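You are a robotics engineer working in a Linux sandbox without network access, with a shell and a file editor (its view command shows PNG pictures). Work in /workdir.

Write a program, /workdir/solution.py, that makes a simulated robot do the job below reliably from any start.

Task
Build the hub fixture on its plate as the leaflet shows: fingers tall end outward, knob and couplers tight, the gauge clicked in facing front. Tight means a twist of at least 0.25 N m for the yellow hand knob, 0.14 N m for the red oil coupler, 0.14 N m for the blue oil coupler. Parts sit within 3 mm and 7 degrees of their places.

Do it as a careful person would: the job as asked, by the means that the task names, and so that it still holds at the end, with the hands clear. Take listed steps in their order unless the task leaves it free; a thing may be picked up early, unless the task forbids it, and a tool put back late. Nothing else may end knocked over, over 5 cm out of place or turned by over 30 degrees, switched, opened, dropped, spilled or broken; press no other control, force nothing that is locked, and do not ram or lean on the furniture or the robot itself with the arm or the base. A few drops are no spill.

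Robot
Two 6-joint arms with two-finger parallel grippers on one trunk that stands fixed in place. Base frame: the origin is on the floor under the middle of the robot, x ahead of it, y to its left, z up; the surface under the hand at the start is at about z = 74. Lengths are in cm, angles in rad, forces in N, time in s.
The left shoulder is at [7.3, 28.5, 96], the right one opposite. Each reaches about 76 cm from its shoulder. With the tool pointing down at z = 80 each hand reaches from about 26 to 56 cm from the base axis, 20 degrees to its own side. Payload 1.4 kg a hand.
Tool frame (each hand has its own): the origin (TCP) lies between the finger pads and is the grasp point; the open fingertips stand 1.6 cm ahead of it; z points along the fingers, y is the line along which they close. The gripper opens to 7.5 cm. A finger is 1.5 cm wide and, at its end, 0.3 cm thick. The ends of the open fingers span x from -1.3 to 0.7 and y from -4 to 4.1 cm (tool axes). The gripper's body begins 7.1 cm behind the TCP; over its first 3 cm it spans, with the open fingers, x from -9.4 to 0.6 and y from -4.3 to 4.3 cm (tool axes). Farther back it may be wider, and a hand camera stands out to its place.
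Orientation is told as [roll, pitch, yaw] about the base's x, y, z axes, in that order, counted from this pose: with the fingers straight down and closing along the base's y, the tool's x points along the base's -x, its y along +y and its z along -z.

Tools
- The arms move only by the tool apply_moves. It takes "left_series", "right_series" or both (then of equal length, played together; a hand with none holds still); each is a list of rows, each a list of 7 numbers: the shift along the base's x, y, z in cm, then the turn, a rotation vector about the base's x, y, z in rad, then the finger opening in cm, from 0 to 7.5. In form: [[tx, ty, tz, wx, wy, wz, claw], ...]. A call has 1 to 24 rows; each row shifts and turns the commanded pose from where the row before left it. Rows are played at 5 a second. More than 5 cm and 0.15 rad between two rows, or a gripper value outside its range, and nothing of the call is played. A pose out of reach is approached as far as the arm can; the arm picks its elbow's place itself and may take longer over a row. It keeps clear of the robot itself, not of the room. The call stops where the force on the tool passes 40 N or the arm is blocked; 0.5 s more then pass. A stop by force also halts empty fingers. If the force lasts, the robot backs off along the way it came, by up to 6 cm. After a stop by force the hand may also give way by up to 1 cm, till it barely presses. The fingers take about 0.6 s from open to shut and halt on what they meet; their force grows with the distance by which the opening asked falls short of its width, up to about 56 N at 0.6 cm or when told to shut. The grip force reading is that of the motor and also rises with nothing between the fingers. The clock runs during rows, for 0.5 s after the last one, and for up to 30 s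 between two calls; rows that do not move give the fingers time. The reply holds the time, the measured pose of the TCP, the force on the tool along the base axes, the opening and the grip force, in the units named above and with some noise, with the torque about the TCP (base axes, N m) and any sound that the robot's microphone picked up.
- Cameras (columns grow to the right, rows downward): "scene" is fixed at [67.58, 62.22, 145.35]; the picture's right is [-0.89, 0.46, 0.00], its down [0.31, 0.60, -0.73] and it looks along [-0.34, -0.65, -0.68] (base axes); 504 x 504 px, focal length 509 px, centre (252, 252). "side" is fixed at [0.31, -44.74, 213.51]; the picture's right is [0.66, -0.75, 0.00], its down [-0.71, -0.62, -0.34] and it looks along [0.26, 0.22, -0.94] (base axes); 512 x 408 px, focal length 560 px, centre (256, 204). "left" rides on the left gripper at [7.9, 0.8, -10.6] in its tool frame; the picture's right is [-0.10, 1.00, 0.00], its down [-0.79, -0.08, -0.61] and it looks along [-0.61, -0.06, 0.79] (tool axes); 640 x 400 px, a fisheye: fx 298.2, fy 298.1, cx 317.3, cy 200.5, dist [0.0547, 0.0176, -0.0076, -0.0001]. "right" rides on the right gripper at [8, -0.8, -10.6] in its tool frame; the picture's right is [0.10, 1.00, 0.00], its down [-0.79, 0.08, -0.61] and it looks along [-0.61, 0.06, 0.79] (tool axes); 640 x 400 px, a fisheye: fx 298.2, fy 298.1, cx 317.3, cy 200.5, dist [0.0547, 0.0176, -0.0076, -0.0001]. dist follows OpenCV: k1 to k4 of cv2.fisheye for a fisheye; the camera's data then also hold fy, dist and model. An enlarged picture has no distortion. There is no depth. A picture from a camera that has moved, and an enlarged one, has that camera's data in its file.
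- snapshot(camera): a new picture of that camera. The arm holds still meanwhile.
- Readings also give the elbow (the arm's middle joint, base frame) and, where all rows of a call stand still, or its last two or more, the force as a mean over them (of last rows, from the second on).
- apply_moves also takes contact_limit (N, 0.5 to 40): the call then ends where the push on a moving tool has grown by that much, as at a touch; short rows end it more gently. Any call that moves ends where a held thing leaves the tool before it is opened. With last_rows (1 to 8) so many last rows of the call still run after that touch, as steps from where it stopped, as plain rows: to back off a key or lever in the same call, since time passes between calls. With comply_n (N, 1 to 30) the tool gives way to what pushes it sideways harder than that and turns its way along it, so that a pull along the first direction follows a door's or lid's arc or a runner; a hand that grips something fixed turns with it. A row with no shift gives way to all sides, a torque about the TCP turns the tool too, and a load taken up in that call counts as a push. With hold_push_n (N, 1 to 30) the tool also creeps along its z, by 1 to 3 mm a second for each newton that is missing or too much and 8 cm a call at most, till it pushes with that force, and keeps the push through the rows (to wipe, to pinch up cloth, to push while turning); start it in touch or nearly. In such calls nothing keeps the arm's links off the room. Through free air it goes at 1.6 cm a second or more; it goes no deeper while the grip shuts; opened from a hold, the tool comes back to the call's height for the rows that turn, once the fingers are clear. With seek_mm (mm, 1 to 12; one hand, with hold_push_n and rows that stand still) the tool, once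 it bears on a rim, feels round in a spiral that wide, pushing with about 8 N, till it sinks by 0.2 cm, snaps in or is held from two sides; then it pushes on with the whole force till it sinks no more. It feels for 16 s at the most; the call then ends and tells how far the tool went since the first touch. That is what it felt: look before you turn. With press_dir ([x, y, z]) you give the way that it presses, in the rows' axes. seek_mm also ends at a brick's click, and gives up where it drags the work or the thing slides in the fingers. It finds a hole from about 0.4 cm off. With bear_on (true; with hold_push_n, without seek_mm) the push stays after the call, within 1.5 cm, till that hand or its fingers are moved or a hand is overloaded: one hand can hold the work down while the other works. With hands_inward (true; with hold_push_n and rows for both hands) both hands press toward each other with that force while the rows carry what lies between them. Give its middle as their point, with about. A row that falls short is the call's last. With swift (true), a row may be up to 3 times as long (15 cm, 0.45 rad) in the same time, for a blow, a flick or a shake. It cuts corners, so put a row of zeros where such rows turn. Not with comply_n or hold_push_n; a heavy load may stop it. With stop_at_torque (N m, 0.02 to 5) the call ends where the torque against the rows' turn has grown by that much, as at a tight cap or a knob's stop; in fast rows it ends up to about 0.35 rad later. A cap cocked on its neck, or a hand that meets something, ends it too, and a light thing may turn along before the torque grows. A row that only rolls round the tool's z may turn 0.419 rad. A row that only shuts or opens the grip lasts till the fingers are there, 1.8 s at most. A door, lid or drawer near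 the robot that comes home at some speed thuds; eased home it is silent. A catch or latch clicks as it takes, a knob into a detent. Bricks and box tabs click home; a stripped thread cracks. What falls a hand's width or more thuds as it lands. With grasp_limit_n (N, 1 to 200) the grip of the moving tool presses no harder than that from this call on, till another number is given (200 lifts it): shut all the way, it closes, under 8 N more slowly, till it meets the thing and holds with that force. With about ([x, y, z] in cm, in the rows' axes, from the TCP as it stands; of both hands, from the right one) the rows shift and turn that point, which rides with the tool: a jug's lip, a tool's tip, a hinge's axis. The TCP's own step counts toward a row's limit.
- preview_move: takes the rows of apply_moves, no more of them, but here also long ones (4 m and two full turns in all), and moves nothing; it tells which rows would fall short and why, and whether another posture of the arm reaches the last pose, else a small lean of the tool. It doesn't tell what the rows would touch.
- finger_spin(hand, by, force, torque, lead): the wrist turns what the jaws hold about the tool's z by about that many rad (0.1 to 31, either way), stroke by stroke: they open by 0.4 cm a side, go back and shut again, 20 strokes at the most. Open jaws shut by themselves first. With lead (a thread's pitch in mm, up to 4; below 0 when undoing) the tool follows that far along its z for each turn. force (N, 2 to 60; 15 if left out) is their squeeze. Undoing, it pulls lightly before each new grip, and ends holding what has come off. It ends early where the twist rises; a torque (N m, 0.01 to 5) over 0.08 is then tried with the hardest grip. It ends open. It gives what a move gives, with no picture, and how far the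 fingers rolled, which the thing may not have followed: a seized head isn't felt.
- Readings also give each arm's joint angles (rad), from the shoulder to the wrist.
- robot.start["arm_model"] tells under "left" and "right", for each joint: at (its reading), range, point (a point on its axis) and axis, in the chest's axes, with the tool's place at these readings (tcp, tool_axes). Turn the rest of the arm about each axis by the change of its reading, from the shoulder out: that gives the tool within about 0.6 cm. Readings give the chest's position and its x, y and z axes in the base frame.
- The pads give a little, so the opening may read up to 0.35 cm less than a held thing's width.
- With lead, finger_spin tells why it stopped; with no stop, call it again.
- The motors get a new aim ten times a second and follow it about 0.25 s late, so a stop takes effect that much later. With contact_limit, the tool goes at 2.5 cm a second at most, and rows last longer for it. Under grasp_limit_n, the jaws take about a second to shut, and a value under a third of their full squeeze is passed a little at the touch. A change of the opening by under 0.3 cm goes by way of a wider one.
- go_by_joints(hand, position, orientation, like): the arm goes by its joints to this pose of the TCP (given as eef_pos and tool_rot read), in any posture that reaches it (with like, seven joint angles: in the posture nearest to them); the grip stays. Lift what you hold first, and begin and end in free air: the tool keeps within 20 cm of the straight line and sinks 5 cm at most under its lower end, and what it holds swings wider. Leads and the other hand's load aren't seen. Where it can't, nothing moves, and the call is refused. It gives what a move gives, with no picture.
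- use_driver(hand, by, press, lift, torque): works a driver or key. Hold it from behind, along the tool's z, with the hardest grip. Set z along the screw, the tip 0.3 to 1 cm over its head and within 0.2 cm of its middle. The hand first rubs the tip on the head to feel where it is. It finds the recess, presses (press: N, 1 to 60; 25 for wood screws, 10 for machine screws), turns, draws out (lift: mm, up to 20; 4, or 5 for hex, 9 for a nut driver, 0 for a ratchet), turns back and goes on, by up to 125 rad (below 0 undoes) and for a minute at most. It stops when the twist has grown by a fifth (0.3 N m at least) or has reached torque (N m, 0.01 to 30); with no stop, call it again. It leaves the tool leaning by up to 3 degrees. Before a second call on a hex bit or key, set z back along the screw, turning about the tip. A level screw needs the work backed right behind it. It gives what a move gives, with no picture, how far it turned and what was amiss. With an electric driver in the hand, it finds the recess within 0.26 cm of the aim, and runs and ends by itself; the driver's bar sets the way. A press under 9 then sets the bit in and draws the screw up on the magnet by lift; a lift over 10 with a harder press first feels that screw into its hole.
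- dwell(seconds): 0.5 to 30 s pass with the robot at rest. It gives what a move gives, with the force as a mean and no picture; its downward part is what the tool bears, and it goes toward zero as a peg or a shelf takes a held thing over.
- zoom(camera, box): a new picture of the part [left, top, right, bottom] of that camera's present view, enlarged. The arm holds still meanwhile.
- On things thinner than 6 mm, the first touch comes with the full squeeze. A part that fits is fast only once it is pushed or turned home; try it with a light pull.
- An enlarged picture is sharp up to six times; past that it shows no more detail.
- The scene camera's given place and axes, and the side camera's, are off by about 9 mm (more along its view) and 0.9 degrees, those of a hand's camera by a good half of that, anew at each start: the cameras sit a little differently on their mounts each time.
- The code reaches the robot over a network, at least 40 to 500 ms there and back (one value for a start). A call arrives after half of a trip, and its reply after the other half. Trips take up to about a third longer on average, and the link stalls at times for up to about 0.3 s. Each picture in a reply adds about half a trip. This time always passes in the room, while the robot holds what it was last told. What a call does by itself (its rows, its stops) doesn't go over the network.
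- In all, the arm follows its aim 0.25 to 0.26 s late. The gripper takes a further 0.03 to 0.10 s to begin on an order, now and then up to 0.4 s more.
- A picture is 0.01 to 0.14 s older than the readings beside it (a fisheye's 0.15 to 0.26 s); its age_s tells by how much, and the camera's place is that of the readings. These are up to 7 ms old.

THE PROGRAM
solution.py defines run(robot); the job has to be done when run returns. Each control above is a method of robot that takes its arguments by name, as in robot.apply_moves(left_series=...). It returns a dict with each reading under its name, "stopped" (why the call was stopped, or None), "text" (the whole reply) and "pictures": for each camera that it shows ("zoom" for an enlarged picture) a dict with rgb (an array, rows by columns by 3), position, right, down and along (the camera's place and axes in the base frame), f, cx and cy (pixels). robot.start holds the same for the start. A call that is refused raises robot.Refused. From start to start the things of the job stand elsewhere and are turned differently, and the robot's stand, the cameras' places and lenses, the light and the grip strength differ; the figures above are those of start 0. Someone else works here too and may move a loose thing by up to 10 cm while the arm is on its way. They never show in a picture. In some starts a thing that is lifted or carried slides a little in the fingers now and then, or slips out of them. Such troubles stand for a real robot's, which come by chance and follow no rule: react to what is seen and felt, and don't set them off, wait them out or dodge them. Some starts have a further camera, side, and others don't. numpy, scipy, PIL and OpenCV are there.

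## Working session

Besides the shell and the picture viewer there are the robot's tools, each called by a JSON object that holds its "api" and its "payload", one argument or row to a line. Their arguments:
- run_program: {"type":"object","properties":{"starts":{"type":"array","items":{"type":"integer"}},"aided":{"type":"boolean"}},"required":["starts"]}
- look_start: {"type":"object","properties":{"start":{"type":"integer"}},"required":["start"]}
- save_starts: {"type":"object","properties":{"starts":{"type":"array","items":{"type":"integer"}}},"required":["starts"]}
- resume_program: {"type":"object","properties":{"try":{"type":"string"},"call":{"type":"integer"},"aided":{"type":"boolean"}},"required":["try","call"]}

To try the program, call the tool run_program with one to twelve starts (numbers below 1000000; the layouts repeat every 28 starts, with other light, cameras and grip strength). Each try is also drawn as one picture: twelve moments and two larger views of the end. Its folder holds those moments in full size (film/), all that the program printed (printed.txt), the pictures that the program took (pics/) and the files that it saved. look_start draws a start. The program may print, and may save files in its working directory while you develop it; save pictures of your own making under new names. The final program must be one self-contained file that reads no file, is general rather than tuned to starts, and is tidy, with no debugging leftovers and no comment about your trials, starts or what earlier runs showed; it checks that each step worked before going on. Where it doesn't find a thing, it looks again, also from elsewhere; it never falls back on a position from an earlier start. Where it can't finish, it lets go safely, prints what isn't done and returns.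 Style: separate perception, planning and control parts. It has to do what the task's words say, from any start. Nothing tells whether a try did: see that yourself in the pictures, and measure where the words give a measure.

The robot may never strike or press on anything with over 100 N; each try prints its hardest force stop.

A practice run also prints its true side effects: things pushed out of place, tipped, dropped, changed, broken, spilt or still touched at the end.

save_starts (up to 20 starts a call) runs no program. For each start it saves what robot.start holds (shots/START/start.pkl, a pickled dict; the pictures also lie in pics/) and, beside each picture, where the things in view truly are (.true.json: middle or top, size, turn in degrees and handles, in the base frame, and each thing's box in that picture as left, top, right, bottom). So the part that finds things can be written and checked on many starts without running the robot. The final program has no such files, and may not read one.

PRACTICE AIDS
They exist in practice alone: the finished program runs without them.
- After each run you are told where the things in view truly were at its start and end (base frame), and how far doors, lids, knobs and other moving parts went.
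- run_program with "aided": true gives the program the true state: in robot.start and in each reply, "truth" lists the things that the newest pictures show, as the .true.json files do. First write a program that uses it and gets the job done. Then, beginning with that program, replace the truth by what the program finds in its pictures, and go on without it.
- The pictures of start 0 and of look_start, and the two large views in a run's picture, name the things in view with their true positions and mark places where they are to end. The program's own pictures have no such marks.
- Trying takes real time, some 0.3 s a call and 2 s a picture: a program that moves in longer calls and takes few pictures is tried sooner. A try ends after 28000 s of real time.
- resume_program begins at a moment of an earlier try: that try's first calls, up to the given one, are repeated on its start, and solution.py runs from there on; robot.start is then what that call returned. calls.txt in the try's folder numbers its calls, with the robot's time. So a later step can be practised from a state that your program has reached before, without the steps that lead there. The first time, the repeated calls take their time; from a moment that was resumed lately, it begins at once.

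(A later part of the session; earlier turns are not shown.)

```bash
cd /workdir; cat src/a_geometry.py src/b_models.py
```

```text
import collections
import functools
import itertools
import math

import cv2
import numpy as np
from scipy import ndimage
from scipy.spatial import ConvexHull
from scipy.spatial.transform import Rotation

# =============================================================================
# Geometry (lengths in cm, angles in rad, poses as 4 x 4 matrices)
# =============================================================================

UP = np.array([0.0, 0.0, 1.0])
DEG = math.pi / 180


def pose(position=(0, 0, 0), rotation=None):
    out = np.eye(4)
    out[:3, 3] = position
    if rotation is not None:
        out[:3, :3] = rotation
    return out


def inverse(frame):
    return pose(-frame[:3, :3].T @ frame[:3, 3], frame[:3, :3].T)


def carry(frame, points):
    return np.asarray(points, float) @ frame[:3, :3].T + frame[:3, 3]


def turn(vector):
    return cv2.Rodrigues(np.asarray(vector, float).reshape(3, 1))[0]


def turn_vector(rotation):
    return Rotation.from_matrix(rotation).as_rotvec()


def about_x(angle):
    return turn((angle, 0, 0))


def about_y(angle):
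    return turn((0, angle, 0))


def about_z(angle):
    return turn((0, 0, angle))


def upright(x, y, z, yaw=0.0):
    return pose((x, y, z), about_z(yaw))


def yaw_of(frame):
    return math.atan2(frame[1, 0] - frame[0, 1], frame[0, 0] + frame[1, 1])


def lean_of(frame):
    return math.acos(np.clip(frame[2, 2], -1, 1))


def wrap(angle, period=2 * math.pi):
    return (angle + period / 2) % period - period / 2


def unit(vector):
    return vector / np.maximum(np.linalg.norm(vector, axis=-1, keepdims=True), 1e-12)


def twist(step):
    return pose(step[:3], turn(step[3:]))


def twist_of(frame):
    return np.r_[frame[:3, 3], turn_vector(frame[:3, :3])]


def blend(first, second, share):
    swing = turn_vector(second[:3, :3] @ first[:3, :3].T)
    return pose(first[:3, 3] + share * (second[:3, 3] - first[:3, 3]),
                turn(share * swing) @ first[:3, :3])


def turned(frame, rotation, pivot):
    return pose(pivot + rotation @ (frame[:3, 3] - pivot), rotation @ frame[:3, :3])


def shifted(frame, offset):
    return pose(frame[:3, 3] + offset, frame[:3, :3])


class Solid:
    """A convex body, given by its corners."""

    def __init__(self, corners):
        self.corners = np.asarray(corners, float)
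        hull = ConvexHull(self.corners)
        planes = np.unique(hull.equations.round(5), axis=0)
        self.normals, self.offsets, self.facets = planes[:, :3], planes[:, 3], self.corners[hull.simplices]
        self.low, self.high = self.corners.min(axis=0), self.corners.max(axis=0)

    def skin(self, spacing):
        """Points all over the surface."""
        count = math.ceil(np.ptp(self.corners, axis=0).max() / spacing)
        shares = np.array([(a, b, count - a - b) for a in range(count + 1) for b in range(count + 1 - a)]) / count
        points = np.vstack([self.corners, (shares @ self.facets).reshape(-1, 3)])
        return points[np.unique(np.round(points / (0.8 * spacing)), axis=0, return_index=True)[1]]

    def outline(self):
        """The corners and, on a large body, points between them."""
        size = (self.high - self.low).max()
        return self.corners if size < 5 else self.skin(size / 8)

    def distance(self, points):
        """A lower bound of the distance of each point, negative inside."""
        return (self.normals @ points.T + self.offsets[:, None]).max(axis=0)

    def hides(self, eye, points, margin):
        """Which points lie behind the body, grown by the margin, as seen from the eye."""
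        height = (self.normals @ eye + self.offsets - margin)[:, None]
        slope = self.normals @ (points - eye).T
        if ((height > 0) & (height + slope > 0)).all(axis=1).any():
            return np.zeros(len(points), bool)
        with np.errstate(divide="ignore", invalid="ignore"):
            share = -height / slope
        enter = np.where(slope < 0, share, 0).max(axis=0)
        leave = np.where(slope >= 0, share, 1).min(axis=0)
        return np.maximum(enter, 0) < np.minimum(leave, 1)


class Shape:
    """The visible edges of a thing and the convex bodies that it is made of."""

    def __init__(self, spacing):
        self.spacing = spacing
        self.points, self.tangents = np.zeros((0, 3)), np.zeros((0, 3))
        self.walls, self.solids = [], []

    def count(self, length):
        return max(2, round(length / self.spacing))

    def line(self, start, end):
        start, end = np.asarray(start, float), np.asarray(end, float)
        count = self.count(np.linalg.norm(end - start))
        shares = (np.arange(count)[:, None] + 1) / (count + 1)
        self.points = np.vstack([self.points, start + shares * (end - start)])
        self.tangents = np.vstack([self.tangents, np.tile(unit(end - start), (count, 1))])
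        return self

    def loop(self, corners):
        for start, end in zip(corners, np.roll(corners, 1, axis=0)):
            self.line(start, end)
        return self

    def ring(self, radius, z, frame=np.eye(4)):
        angles = np.linspace(0, 2 * math.pi, max(14, self.count(6.3 * radius)), endpoint=False)
        cos, sin = np.cos(angles), np.sin(angles)
        self.points = np.vstack([self.points, carry(frame, np.c_[radius * cos, radius * sin, z + 0 * cos])])
        self.tangents = np.vstack([self.tangents, np.c_[-sin, cos, 0 * cos] @ frame[:3, :3].T])
        return self

    def prism(self, first, second):
        first, second = np.asarray(first, float), np.asarray(second, float)
        self.loop(first).loop(second)
        for start, end in zip(first, second):
            self.line(start, end)
        self.solids.append(Solid(np.vstack([first, second])))
        return self

    def box(self, x0, x1, y0, y1, z0, z1):
        outline = [(x0, y0), (x1, y0), (x1, y1), (x0, y1)]
        return self.prism([(x, y, z0) for x, y in outline], [(x, y, z1) for x, y in outline])

    def lathe(self, *profile, frame=np.eye(4), rims=True, walls=True):
        """A convex round body about the z axis of the frame, from (radius, z) pairs going upward."""
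        angles = np.linspace(0, 2 * math.pi, 24, endpoint=False)
        self.solids.append(Solid(carry(frame, [(radius * math.cos(angle), radius * math.sin(angle), z)
                                               for radius, z in profile for angle in angles])))
        for (low_radius, low), (high_radius, high) in zip(profile, profile[1:]):
            if walls and high - low > 0.3:
                count = self.count(high - low)
                shares = (np.arange(count) + 1) / (count + 1)
                self.walls.append((frame, low_radius + shares * (high_radius - low_radius),
                                   low + shares * (high - low), (high_radius - low_radius) / (high - low)))
        for radius, z in profile if rims else ():
            self.ring(radius, z, frame)
        return self

    def add(self, shape, frame):
        """Take in another shape that stands in this frame."""
        self.points = np.vstack([self.points, carry(frame, shape.points)])
        self.tangents = np.vstack([self.tangents, shape.tangents @ frame[:3, :3].T])
        self.walls += [(frame @ wall[0], *wall[1:]) for wall in shape.walls]
        self.solids += [Solid(carry(frame, solid.corners)) for solid in shape.solids]
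        return self

    def edges(self, eye):
        """Points and directions of the edges and outlines, and which of them the eye sees."""
        points, tangents = [self.points], [self.tangents]
        for frame, radii, heights, taper in self.walls:
            x, y, z = carry(inverse(frame), eye)
            touch = (radii[0] + taper * (z - heights[0])) / max(math.hypot(x, y), 1e-6)
            for sign in (1, -1):
                angle = math.atan2(y, x) + sign * math.acos(min(1.0, max(-1.0, touch)))
                cos, sin = math.cos(angle), math.sin(angle)
                inward = 1.0 if abs(touch) < 1 else 0.5
                points.append(carry(frame, np.c_[inward * radii * cos, inward * radii * sin, heights]))
                tangents.append(np.tile(frame[:3, :3] @ unit(np.array([taper * cos, taper * sin, 1])), (len(radii), 1)))
        points, tangents = np.vstack(points), np.vstack(tangents)
        return points, tangents, ~self.hides(eye, points, -0.012)

    def hides(self, eye, points, margin):
        hidden = np.zeros(len(points), bool)
        for solid in self.solids:
            hidden |= solid.hides(eye, points, margin)
        return hidden

    def room(self, points, wanted, enough):
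        """The least distance that is left beyond what each point wants, or enough if that is less."""
        for solid in self.solids:
            near = np.maximum(solid.low - points, points - solid.high).max(axis=1) < wanted + enough
            if near.any():
                enough = min(enough, (solid.distance(points[near]) - wanted[near]).min())
        return enough

    def corners(self):
        return np.vstack([solid.corners for solid in self.solids])


# =============================================================================
# Models: the hand, the bench, the fixture and its parts
# =============================================================================

TABLE_Z = 74.0
OPEN = 7.5
PLATE_THICKNESS, MANIFOLD_HEIGHT, STUD_HEIGHT, RACK_HEIGHT = 2.0, 2.5, 9.4, 2.0
DISC_HEIGHT, BOSS_HEIGHT, POCKET_DEPTH, POCKET_MIDDLE = 1.6, 3.2, 1.0, 4.59
DOWEL_HOLES = [(2.105, -5.081), (-2.105, 5.081)]
PIN_HOLES = [(5.081, 2.105), (-5.081, -2.105)]
PORTS = {"red coupler": (-5.8, -14.5), "blue coupler": (0.0, -14.5), "gauge": (5.8, -14.5)}
RACK_SEATS = {"red coupler": 6.1, "blue coupler": 0.0, "gauge": -6.1}


def finger_outline(gap):
    """The edges of both of the gripper's fingers that stand out in the hand's camera."""
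    shape = Shape(0.17)
    for sign in (1, -1):
        tip, knee, root, inner_tip, heel, back = (np.array([x, sign * (y + gap / 2), z]) for x, y, z in (
            (0.532, 0.268, 1.642), (0.508, 0.78, -1.127), (0.573, 2.46, -5.267),
            (0.321, 0.015, 1.806), (-1.29, -0.021, 0.844), (-4.426, 0.18, -2.721)))
        for start, end in ((tip, knee), (knee, root), (inner_tip, heel), (heel, back), (tip, inner_tip)):
            shape.line(0.92 * start + 0.08 * end, 0.08 * start + 0.92 * end)
    return shape


@functools.lru_cache(maxsize=96)
def hand_shape(gap):
    """Fingers, gripper body and wrist in the tool frame."""
    shape = Shape(1.0)
    sections = [(1.8, 0.1, 0.5, 0.27), (0.84, -1.3, 0.55, 0.43), (-1.13, -3.05, 0.55, 0.8),
                (-2.72, -4.45, 0.57, 1.45), (-5.27, -8.0, 0.6, 2.46), (-7.1, -9.4, 0.6, 2.5)]
    for sign in (1, -1):
        loops = [[(back, sign * gap / 2, z), (front, sign * gap / 2, z), (front, sign * (gap / 2 + thick), z),
                  (back, sign * (gap / 2 + thick), z)] for z, back, front, thick in sections]
        for lower, upper in zip(loops, loops[1:]):
            shape.prism(lower, upper)
    shape.box(-9.4, 0.6, -4.3, 4.3, -8.7, -6.9).box(-9.0, -4.4, -3.5, 3.5, -11.3, -8.7)
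    return shape.lathe((3.0, -19.0), (3.0, -8.7), frame=pose((-4.4, 0, 0)))


@functools.lru_cache(maxsize=64)
def hand_skin(gap):
    """Points on the hand and its camera, and the room that each of them should keep."""
    camera = Shape(1.0).box(7.0, 10.2, -2.0, 2.0, -13.0, -9.8).box(-1.5, 7.5, -1.3, 1.3, -12.4, -11.2)
    points = np.vstack([solid.skin(0.35 if solid.corners[:, 2].min() > -3 else 1.0)
                        for solid in hand_shape(gap).solids + camera.solids])
    return points, np.interp(np.linalg.norm(points, axis=1), (2.5, 7, 14), (0.1, 0.3, 0.8))


def plate_shape():
    """The origin is the foot of the stud, x points away from the robot."""
    shape = Shape(0.4).box(-8.5, 8.5, -17, 9, -PLATE_THICKNESS, 0).box(-8, 8, -16.5, -12.5, 0, MANIFOLD_HEIGHT)
    shape.lathe((0.493, 0), (0.493, STUD_HEIGHT), rims=False).ring(0.395, STUD_HEIGHT)
    for x, y in DOWEL_HOLES:
        shape.ring(0.64, 0, upright(x, y, 0))
    for x, y in itertools.product((-7.3, 7.3), (-10, 7.8)):
        shape.ring(0.215, 0.125, upright(x, y, 0))
    for name, (x, y) in PORTS.items():
        for radius in (0.51,) if name == "gauge" else (0.52, 1.5, 1.82):
            shape.ring(radius, MANIFOLD_HEIGHT, upright(x, y, 0))
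    return shape


def rack_shape(half_width, half_length, height, screws, holes=()):
    shape = Shape(0.4).box(-half_width, half_width, -half_length, half_length, 0, height)
    for sign in (1, -1):
        shape.ring(0.215, height + 0.12, upright(0, sign * screws, 0))
        for y in holes:
            shape.ring(0.54, height, upright(0, sign * y, 0))
    return shape


def bar_shape(section, half_length):
    """A long bar along y, in pieces that stay convex in a fisheye's picture."""
    shape, cuts = Shape(5.0), np.linspace(-half_length, half_length, math.ceil(half_length / 7) + 1)
    for ends in zip(cuts, cuts[1:]):
        shape.prism(*([(x, y, z) for x, z in section] for y in ends))
    return shape


def leaflet_shape(half_width):
    """The origin is the middle of its front edge."""
    return bar_shape([(0, 0), (13.5, 26.5), (19, 0)], half_width)


def body_shape():
    shape = Shape(0.25).lathe((6.71, 0), (6.8, 0.09), (6.8, DISC_HEIGHT - 0.09), (6.71, DISC_HEIGHT))
    shape.lathe((2.4, DISC_HEIGHT), (2.4, BOSS_HEIGHT - 0.08), (2.32, BOSS_HEIGHT)).ring(1.54, BOSS_HEIGHT)
    for index in range(8):
        shape.loop(carry(upright(0, 0, DISC_HEIGHT, index * 45 * DEG),
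                         [(2.98, -0.625, 0), (6.2, -0.625, 0), (6.2, 0.625, 0), (2.98, 0.625, 0)]))
    for holes, radius in ((DOWEL_HOLES, 0.63), (PIN_HOLES, 0.54)):
        for x, y in holes:
            shape.ring(radius, DISC_HEIGHT, upright(x, y, 0))
    return shape


def finger_shape():
    """The tall end lies toward +x."""
    side = [(-1.55, 0), (1.55, 0), (1.55, 3.4), (0.48, 3.4), (-1.55, 1.52)]
    return Shape(0.14).prism(*([(x, y, z) for x, z in side] for y in (-0.59, 0.59)))


def knob_shape():
    corners = [(radius * math.cos(angle), radius * math.sin(angle)) for lobe in range(8)
               for radius, angle in ((2.075, (45 * lobe - 7.5) * DEG), (2.075, (45 * lobe + 7.5) * DEG),
                                     (1.975, (45 * lobe + 22.5) * DEG))]
    shape = Shape(0.15).lathe((0.9, 0), (0.9, 0.4), rims=False).lathe((1.99, 0.4), (1.99, 1.8), rims=False)
    return shape.ring(0.54, 1.8).loop([(x, y, 0.4) for x, y in corners]).loop([(x, y, 1.8) for x, y in corners])


def coupler_shape():
    """The origin lies under the hexagon; the threaded stem hangs below it."""
    shape = Shape(0.13).lathe((1.19, 0.85), (1.19, 2.68), (1.09, 2.78)).lathe((0.58, 2.78), (0.58, 3.6))
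    return shape.lathe((1.25, 0), (1.25, 0.85), rims=False, walls=False).lathe((0.48, -0.9), (0.48, 0))


def gauge_shape():
    """The origin lies under the brass neck, the dial faces -x."""
    case = pose((0, 0, 4.1), about_y(math.pi / 2))
    shape = Shape(0.18).lathe((2.38, -1.05), (2.48, -0.95), (2.48, 0.9), (2.38, 1.0), frame=case)
    shape.ring(2.19, -1.05, case).ring(0.21, -1.08, case)
    return shape.lathe((0.85, 0), (0.85, 1.8), rims=False).ring(0.85, 0).lathe((0.48, -1.5), (0.48, 0))


class Kind:
    """A sort of part: its shape, the turn about z after which it is the same again, and how it is held.

    The pads find it so wide along y and along x. Each purchase, the best first, tells at which x they take it
    and down to which z they reach.
    """

    def __init__(self, name, shape, colour, period, widths, purchases, force, weight=0.3, flips=False, mirrors=False):
        self.name, self.shape, self.colour, self.period = name, shape, colour, period
        self.widths, self.purchases, self.force, self.flips, self.mirrors = widths, purchases, force, flips, mirrors
        self.weight, corners = weight, shape.corners
        self.radius, self.height = np.linalg.norm(corners[:, :2], axis=1).max(), corners[:, 2].max()
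        self.middle = np.array([0, 0, self.height / 2])
        self.skin = np.vstack([solid.skin(0.8) for solid in shape.solids])

    def coloured(self, frame):
        """The corners of what shows the part's own colour; polished sides mirror the table instead."""
        corners = carry(frame, self.shape.corners)
        return corners[corners[:, 2] > corners[:, 2].mean()] if self.mirrors else corners

    def rests(self, standing):
        """Poses in which it can stand as it is to be fitted, or else rest otherwise, with its middle over the origin."""
        if standing:
            tips = [(np.eye(3), self.period)]
        elif self.period == FULL:
            tips = [(about_x(90 * DEG), FULL), (about_x(-90 * DEG), FULL), (about_y(90 * DEG), FULL)]
        else:
            tips = [(about_y(90 * DEG), math.pi if self.flips else FULL)]
            tips += [] if self.flips else [(about_x(math.pi), self.period)]
        for tip, period in tips:
            lift = -(self.shape.corners @ tip.T)[:, 2].min()
            base = pose((*-(tip @ self.middle)[:2], lift), tip)
            for yaw in np.arange(0, max(period, 0.01), min(20 * DEG, 0.8 / self.radius)):
                yield upright(0, 0, 0, yaw) @ base


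ROUND, FULL = 0.0, 2 * math.pi
DOWEL = Kind("dowel", Shape(0.1).lathe((0.48, 0), (0.6, 0.12), (0.6, 2.68), (0.48, 2.8)),
             "steel", ROUND, (1.2, 1.2), [(0, 1.62)], 30, flips=True, mirrors=True)
BODY = Kind("body", body_shape(), "steel", math.pi, (4.8, 4.8), [(0, 1.85)], 200, 6.0)
FINGER = Kind("finger", finger_shape(), "mauve", FULL, (1.18, 3.1), [(0.4, 1.35), (0.9, 2.0)], 30, 0.7)
PIN = Kind("pin", Shape(0.12).lathe((0.4, 0), (0.48, 0.08), (0.48, 0.87))
           .lathe((0.6, 0.87), (0.695, 0.97), (0.695, 3.58), (0.575, 3.7)),
           "yellow", ROUND, (1.39, 1.39), [(0, 1.9), (0, 2.6)], 30)
SPRING = Kind("spring", Shape(0.1).lathe((0.85, 0), (0.85, 2.2)).ring(0.555, 2.2),
              "red", ROUND, (1.7, 1.7), [(0, 1.15)], 15, flips=True)
COLLET = Kind("collet", Shape(0.16).lathe((1.49, 0), (1.49, 0.88)).lathe((2.3, 0.88), (2.3, 3.4)).ring(1.025, 3.4),
              "steel", ROUND, (4.6, 4.6), [(0, 1.7)], 30, 1.5, mirrors=True)
CONE = Kind("cone", Shape(0.15).lathe((0.9, 0), (1.9, 1.15), (1.9, 2.05), (1.4, 2.4)).ring(0.59, 2.4),
            "black", ROUND, (3.8, 3.8), [(0, 1.1)], 25, 0.8, mirrors=True)
KNOB = Kind("knob", knob_shape(), "yellow", 45 * DEG, (4.13, 4.13), [(0, 0.35)], 200)
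RED_COUPLER = Kind("red coupler", coupler_shape(), "red", ROUND, (2.5, 2.5), [(0, 0.9)], 200, 0.7)
BLUE_COUPLER = Kind("blue coupler", coupler_shape(), "blue", ROUND, (2.5, 2.5), [(0, 0.9)], 200, 0.7)
GAUGE = Kind("gauge", gauge_shape(), "steel", FULL, (4.96, 2.05), [(0, 3.1)], 200, 1.5)

PLATE = plate_shape()
RACK = rack_shape(1.6, 9.35, RACK_HEIGHT, 8.2)
SPARE_RACK = rack_shape(1.8, 9.55, 1.5, 8.75, (2.25, 6.75))
LEAFLET = leaflet_shape(20.7)
BEAM = bar_shape([(-20, 80.5), (16.5, 80.5), (16.5, 85.3), (-20, 85.3)], 42.5)
BENCH_PLAN = {"rack": (RACK, -14.85, -25.55), "spare rack": (SPARE_RACK, -15.55, 0.75),
              "leaflet": (leaflet_shape(38), 15, 0)}
TABLE_SPAN = np.array([(-23.4, -68.0), (45.5, 60.5)])


DOWEL_DEPTH, PIN_DEPTH, RECESS_FLOOR = 1.4, 0.9, 2.4
SEATS = {
    DOWEL: [pose((x, y, -DOWEL_DEPTH)) for x, y in DOWEL_HOLES],
    BODY: [pose()],
    FINGER: [upright(0, 0, DISC_HEIGHT - POCKET_DEPTH, index * 45 * DEG) @ pose((POCKET_MIDDLE, 0, 0))
             for index in (0, 1, 7, 2, 6, 3, 5, 4)],
    PIN: [pose((x, y, DISC_HEIGHT - PIN_DEPTH)) for x, y in PIN_HOLES],
    SPRING: [pose((0, 0, RECESS_FLOOR))],
    COLLET: [pose((0, 0, RECESS_FLOOR))],
    CONE: [pose((0, 0, 4.7))],
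    KNOB: [pose((0, 0, 7.1))],
    **{kind: [pose((*PORTS[kind.name], MANIFOLD_HEIGHT))] for kind in (RED_COUPLER, BLUE_COUPLER, GAUGE)}}
RIMS = {DOWEL: [DOWEL_DEPTH], BODY: [STUD_HEIGHT, 2.8 - DOWEL_DEPTH], FINGER: [POCKET_DEPTH], PIN: [PIN_DEPTH],
        SPRING: [STUD_HEIGHT - RECESS_FLOOR], COLLET: [STUD_HEIGHT - RECESS_FLOOR, BOSS_HEIGHT - RECESS_FLOOR],
        CONE: [STUD_HEIGHT - 4.7], KNOB: [STUD_HEIGHT - 7.1], RED_COUPLER: [0.9], BLUE_COUPLER: [0.9], GAUGE: [1.5]}
TIGHT, PITCH = {KNOB: 0.25, RED_COUPLER: 0.14, BLUE_COUPLER: 0.14}, 0.15
COUNTS = {kind: len(seats) for kind, seats in SEATS.items()}
```

```bash
cd /workdir; cat src/c_linkage.py src/e_scene.py src/g_planning.py
```

```text
# =============================================================================
# The arm's linkage, and what its readings leave out
# =============================================================================

TOOL_DOWN = np.diag([-1.0, 1.0, -1.0])
UPPER_ARM, FOREARM, FOREARM_BEND = 26.4, math.hypot(24.5, 6), math.atan2(6, 24.5)
WRIST_LINK, WRIST_TO_TCP = 7.42, np.array([4.4, 0.0, 16.61])
JOINT_LOW = np.array([-2.0, -1.53, FOREARM_BEND + 0.25, -1.535, 0.04, -2.059])
JOINT_HIGH = np.array([2.2, 2.05, 2.9, 1.535, 3.10, 2.059])
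JOINT_STIFFNESS = np.array([80.0, 80.0, 80.0, 10.0, 10.0, 10.0])
JOINT_MIDDLE = np.array([0.5, 0.4, 1.5, 1.0, 1.57, 0.0])

OFFSETS, GAINS, PLAY, FOOT, MOUNT = slice(0, 6), slice(6, 12), slice(12, 14), slice(14, 20), slice(20, 26)
ERROR_SPREAD = np.r_[0.025, 0.015, 0.015, 0.06, 0.04, 0.05, [0.008] * 6, 0.003, 0.003,
                     0.3, 0.3, 0.8, 0.007, 0.012, 0.001, 0.5, 0.5, 0.7, [0.008] * 3]
UNEXPLAINED = np.array([0.05] * 3 + [0.002] * 3)


class Linkage:
    """Maps joint readings to the pose that the robot tells, and to the pose that the tool truly has."""

    def __init__(self, side, told_mount):
        self.mirror = 1.0 if side == "right" else -1.0
        self.shoulder = np.array([6.0, -30.0 * self.mirror, 96.0])
        self.told_mount = told_mount
        self.mount_information, self.mount_seen = np.zeros((6, 6)), np.zeros(6)
        self.adopt(np.zeros(len(ERROR_SPREAD)))

    def adopt(self, errors):
        self.errors = errors
        self.mount = self.told_mount @ twist(errors[MOUNT])
        self.foot = pose(self.shoulder) @ twist(errors[FOOT]) @ pose(-self.shoulder)
        self.unfoot = inverse(self.foot)

    def told_pose(self, joints):
        upper, fore, link = joints[1], joints[1] + joints[2] - FOREARM_BEND, joints[1:4].sum()
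        out = 2 + UPPER_ARM * math.sin(upper) + FOREARM * math.sin(fore) + WRIST_LINK * math.sin(link)
        up = UPPER_ARM * math.cos(upper) + FOREARM * math.cos(fore) + WRIST_LINK * math.cos(link)
        heading = about_z(self.mirror * joints[0])
        rotation = (heading @ about_y(link - math.pi) @ about_x(self.mirror * (math.pi / 2 - joints[4]))
                    @ about_z(-self.mirror * joints[5]) @ TOOL_DOWN)
        return pose(self.shoulder + heading @ (out, 0, up) + rotation @ WRIST_TO_TCP, rotation)

    def told_joints(self, tool):
        """The joints for a told pose; an arm that is too short comes out stretched."""
        x, y, z = tool[:3, 3] - tool[:3, :3] @ WRIST_TO_TCP - self.shoulder
        heading = math.atan2(y, x)
        wrist = about_z(-heading) @ tool[:3, :3] @ TOOL_DOWN
        pitch, roll = math.atan2(wrist[0, 2], wrist[2, 2]), math.asin(min(1, max(-1, -wrist[1, 2])))
        out, up = math.hypot(x, y) - 2 + WRIST_LINK * math.sin(pitch), z + WRIST_LINK * math.cos(pitch)
        fold = (out * out + up * up - UPPER_ARM ** 2 - FOREARM ** 2) / (2 * UPPER_ARM * FOREARM)
        fold = math.acos(min(1, max(-1, fold)))
        upper = math.atan2(out, up) - math.atan2(FOREARM * math.sin(fold), UPPER_ARM + FOREARM * math.cos(fold))
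        elbow = fold + FOREARM_BEND
        return np.array([self.mirror * heading, upper, elbow, pitch + math.pi - upper - elbow,
                         math.pi / 2 - self.mirror * roll, -self.mirror * math.atan2(wrist[1, 0], wrist[1, 1])])

    def limbs(self, joints):
        """Middles of balls of about 5 cm radius that hold the forearm and the wrist."""
        angles = np.array([joints[1], joints[1] + joints[2] - FOREARM_BEND, joints[1:4].sum()])
        axes = np.c_[np.sin(angles), 0 * angles, np.cos(angles)]
        elbow, fore, wrist = np.cumsum(axes * [[UPPER_ARM], [FOREARM], [WRIST_LINK]], axis=0) + (2, 0, 0)
        motor = wrist + 5 * np.array([-axes[2, 2], 0, axes[2, 0]])
        return self.shoulder + np.vstack([np.linspace(elbow, fore, 4), wrist, motor]) @ about_z(
            self.mirror * joints[0]).T

    def give(self, joints, point, force):
        """How far the joint commands must lead for a point of the tool to exert a force (N)."""
        here = carry(self.told_pose(joints), point)
        levers = np.array([carry(self.told_pose(joints + step), point) - here for step in 1e-4 * np.eye(6)]) / 1e-2
        return levers @ force / JOINT_STIFFNESS

    def _slack(self, joints):
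        """How far each joint truly stands from its reading; the wrist's play follows the hand's weight."""
        pitch, roll = joints[1:4].sum() - math.pi, joints[4] - math.pi / 2
        loads = np.array([math.sin(pitch), math.sin(roll) * math.cos(pitch)])
        slack = self.errors[OFFSETS] + self.errors[GAINS] * (joints - JOINT_MIDDLE)
        slack[3:5] += self.errors[PLAY] * np.tanh(loads / 0.05)
        return slack

    def tool(self, joints):
        return self.foot @ self.told_pose(joints + self._slack(joints))

    def camera(self, joints):
        return self.tool(joints) @ self.mount

    def joints(self, tool):
        """The readings at which the tool truly has this pose."""
        true = self.told_joints(self.unfoot @ tool)
        return true - self._slack(true - self._slack(true - self.errors[OFFSETS]))


def joint_margin(joints):
    return min((joints - JOINT_LOW).min(), (JOINT_HIGH - joints).min())


class Sighting:
    """The plate's pose in a hand camera's frame, with the joint readings at that moment."""

    def __init__(self, linkage, joints, local, information):
        self.linkage, self.joints, self.local = linkage, joints, local
        doubt = np.linalg.inv(information + 1e-3 * np.eye(6)) + np.diag(UNEXPLAINED ** 2)
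        self.weight = np.linalg.cholesky(np.linalg.inv(doubt)).T

    def miss(self, plate):
        return self.weight @ twist_of(inverse(self.linkage.camera(self.joints) @ self.local) @ plate)


def calibrate(linkages, sightings, plate, rounds=3):
    """Adjust the linkages' errors and the plate's place until all sightings agree; gives the plate."""
    size, nudge = len(ERROR_SPREAD), 1e-5
    for _ in range(rounds):
        normal, pull = 1e-3 * np.eye(len(linkages) * size + 3), np.zeros(len(linkages) * size + 3)
        for index, linkage in enumerate(linkages):
            own, errors = np.arange(index * size, (index + 1) * size), linkage.errors
            normal[own, own] += ERROR_SPREAD ** -2
            pull[own] -= errors / ERROR_SPREAD ** 2
            normal[np.ix_(own[MOUNT], own[MOUNT])] += linkage.mount_information
            pull[own[MOUNT]] += linkage.mount_information @ (linkage.mount_seen - errors[MOUNT])
            seen = [sighting for sighting in sightings if sighting.linkage is linkage]
            if not seen:
                continue
            misses = np.array([sighting.miss(plate) for sighting in seen])
            columns = []
            for step in nudge * np.eye(size + 3):
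                linkage.adopt(errors + step[:size])
                moved = plate @ upright(step[-3], step[-2], 0, step[-1])
                columns.append((np.array([sighting.miss(moved) for sighting in seen]) - misses).ravel() / nudge)
            linkage.adopt(errors)
            squares = (misses ** 2).sum(axis=1)
            weights = np.repeat(1 / (1 + squares / max(12, 2 * np.median(squares))), 6)
            slopes, used = np.array(columns), np.r_[own, -3, -2, -1]
            normal[np.ix_(used, used)] += (slopes * weights) @ slopes.T
            pull[used] -= (slopes * weights) @ misses.ravel()
        step = np.linalg.solve(normal, pull)
        for index, linkage in enumerate(linkages):
            linkage.adopt(linkage.errors + step[index * size:(index + 1) * size])
        plate = plate @ upright(step[-3], step[-2], 0, step[-1])
    return plate


# =============================================================================
# The scene as far as it is known
# =============================================================================

class Thing:
    """A shape at its place in the room; a part also has a kind."""

    def __init__(self, shape, frame, kind=None):
        self.shape, self.kind, self.fitted = shape, kind, False
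        self.move(frame)

    def move(self, frame):
        corners = carry(frame, self.shape.corners)
        self.frame, self.back, self.low, self.high = frame, inverse(frame), corners.min(axis=0), corners.max(axis=0)

    @property
    def middle(self):
        return (self.low + self.high) / 2


class Scene:
    def __init__(self):
        self.fixed, self.parts = {"beam": Thing(BEAM, np.eye(4))}, []

    @property
    def plate(self):
        return self.fixed["plate"].frame

    def set_plate(self, frame):
        """Put the plate at this pose, and the things around it where they belong on the bench."""
        self.fixed["plate"] = Thing(PLATE, frame)
        for name, (shape, x, y) in BENCH_PLAN.items():
            self.fixed[name] = Thing(shape, frame @ pose((x, y, -PLATE_THICKNESS)))

    def things(self, skip=()):
        return [thing for thing in [*self.fixed.values(), *self.parts] if thing not in skip]

    def assembly(self, frame):
        """The plate and the fitted parts as one shape in this frame, and the things that do not belong to it."""
        shape, members = Shape(1.0), [self.fixed["plate"]] + [part for part in self.parts if part.fitted]
        for member in members:
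            shape.add(member.shape, inverse(frame) @ member.frame)
        return shape, self.outlines(members + [self.fixed["beam"]])

    def open_seats(self, kind):
        taken = [part.frame[:3, 3] for part in self.parts if part.kind is kind and part.fitted]
        return [seat for seat in self.plate @ SEATS[kind]
                if all(np.linalg.norm(seat[:3, 3] - place) > 1 for place in taken)]

    def level_at(self, view, pixel):
        """The height of the flat surface on which a part rests that shows at this pixel."""
        others = [part for part in self.parts if part.kind is not BODY] + [self.fixed["beam"], self.fixed["leaflet"]]
        for level in TABLE_Z + np.array([PLATE_THICKNESS + MANIFOLD_HEIGHT, PLATE_THICKNESS + DISC_HEIGHT, RACK_HEIGHT, 1.5]):
            below = view.on_level(pixel, level + 0.7) - 0.8 * UP
            if self.room(below[None], np.zeros(1), others) < 0:
                return level
        return TABLE_Z

    def loose(self, kind):
        return [part for part in self.parts if part.kind is kind and not part.fitted]

    def room(self, points, wanted, skip=(), enough=2.0):
        """The least distance from the points to anything, less what each wants; at most enough."""
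        room = min(enough, (points[:, 2] - wanted).min() - TABLE_Z)
        low, high = (points - wanted[:, None]).min(axis=0), (points + wanted[:, None]).max(axis=0)
        for thing in self.things(skip):
            if max((thing.low - high).max(), (low - thing.high).max()) < room:
                near = points[:, 2] - wanted < thing.high[2] + room
                room = thing.shape.room(carry(thing.back, points[near]), wanted[near], room)
        return room

    def outlines(self, skip=()):
        return [(thing.shape, thing.frame) for thing in self.things(skip)]

    def on_table(self, points, margin):
        local = carry(inverse(self.plate), points)[..., :2]
        return ((local > TABLE_SPAN[0] + margin) & (local < TABLE_SPAN[1] - margin)).all(axis=-1)

    def screens(self, view, point, skip=(), width=3.0):
        """The things that may stand between a camera and what lies within width of a point."""
        eye = view.frame[:3, 3]
        line = np.linspace(point, eye, 25)
        return [(thing.shape, thing.frame) for thing in self.things([*skip, self.fixed["beam"]])
                if np.maximum(thing.low - line, line - thing.high).max(axis=1).min() < width]

    def admit(self, part):
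        """Take in a part unless something else is in its place."""
        core = carry(part.frame, part.kind.middle + 0.6 * (part.kind.skin - part.kind.middle))
        free = self.room(core, np.zeros(len(core))) > 0
        if free:
            self.parts.append(part)
        return free

    def hidden(self, eye, points, skip=(), margin=0.1):
        hidden = np.zeros(len(points), bool)
        for thing in self.things(skip):
            hidden |= thing.shape.hides(carry(thing.back, eye), carry(thing.back, points), margin)
        return hidden


# =============================================================================
# Planning: postures, routes and viewpoints
# =============================================================================

CAMERA_TILT = 37.6 * DEG
PARKED = np.array([-0.35, -0.25, 1.6, 1.5, 1.57, 0.0])


def tool_pose(position, yaw, tilt=0.0):
    """Fingers down, their back toward yaw, their tips swung that way by tilt."""
    return pose(position, about_z(yaw) @ about_y(-tilt) @ TOOL_DOWN)


def posture_room(scene, linkage, joints, gap, load=None, skip=(), enough=2.0):
    """The room that is left around the arm, the hand and its load (points in the tool frame)."""
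    tool = linkage.tool(joints)
    points, wanted = hand_skin(round(gap * 2 + 0.49) / 2)
    room = scene.room(carry(tool, points), wanted, skip, enough)
    if load is not None:
        room = scene.room(carry(tool, load), np.zeros(len(load)), skip, room)
    limbs = linkage.limbs(joints)
    return scene.room(limbs, np.full(len(limbs), 5.0), skip, room)


def joint_line(start, end, step=0.1):
    return list(np.linspace(start, end, 1 + max(1, math.ceil(np.abs(end - start).max() / step)))[1:])


def plan_route(scene, linkage, start, goal, gap, load=None, skip=()):
    """A joint path that rises as far as it must to keep clear of everything; else the one with most room."""
    def raised(joints, height):
        tool = linkage.tool(joints)
        inward = unit((linkage.shoulder - tool[:3, 3]) * (1, 1, 0))
        for share in (0, 0.2, 0.4, 0.7):
            higher = linkage.joints(shifted(tool, height * (UP + share * inward)))
            if joint_margin(higher) > 0:
                return higher
        return np.clip(joints - (0, height / 50, 0, 0, 0, 0), JOINT_LOW, JOINT_HIGH)

    def room(joints):
        return posture_room(scene, linkage, joints, gap, load, skip, 2.5)

    wanted, best = min(2.5, room(start), room(goal)) - 0.2, (-np.inf, None)
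    for height in (0, 4, 8, 13, 19):
        corners = [start, raised(start, height), raised(goal, height), goal] if height else [start, goal]
        path = sum((joint_line(*leg) for leg in zip(corners, corners[1:])), [])
        least = min(room(joints) for before, after in zip([start] + path, path)
                    for joints in ((before + after) / 2, after))
        if least >= wanted:
            return path
        best = max(best, (least, path), key=lambda entry: entry[0])
    return best[1]


def plan_view(scene, linkage, target, distance, elevation, swing, gap=OPEN, skip=()):
    """Joints for a clear look at the target: as nearly as may be from this elevation and this far off the arm's heading."""
    heading = math.atan2(*(target - linkage.shoulder)[1::-1])
    choices = itertools.product(np.arange(-12, 13) * 15 * DEG, np.arange(35, 106, 10) * DEG, (1.0, 1.25, 0.85))
    for turn_by, rise, scale in sorted(choices, key=lambda choice: abs(choice[0] - swing)
                                       + 2.5 * abs(choice[1] - elevation) + 2 * abs(choice[2] - 1)):
        azimuth = heading + turn_by
        eye = target + scale * distance * about_z(azimuth) @ (-math.cos(rise), 0, math.sin(rise))
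        tool = tool_pose((0, 0, 0), azimuth, math.pi / 2 - rise - CAMERA_TILT + 20 * DEG)
        tool = shifted(tool, eye - carry(tool, linkage.mount[:3, 3]))
        joints = linkage.joints(tool)
        if (joint_margin(joints) > 0.08 and tool[2, 3] > TABLE_Z + 10
                and np.linalg.norm((tool[:3, 3] - linkage.shoulder)[:2]) > 20
                and not scene.hidden(eye, target[None], skip)[0]
                and posture_room(scene, linkage, joints, gap, enough=2.5) >= 2.5):
            return joints
    return None
```

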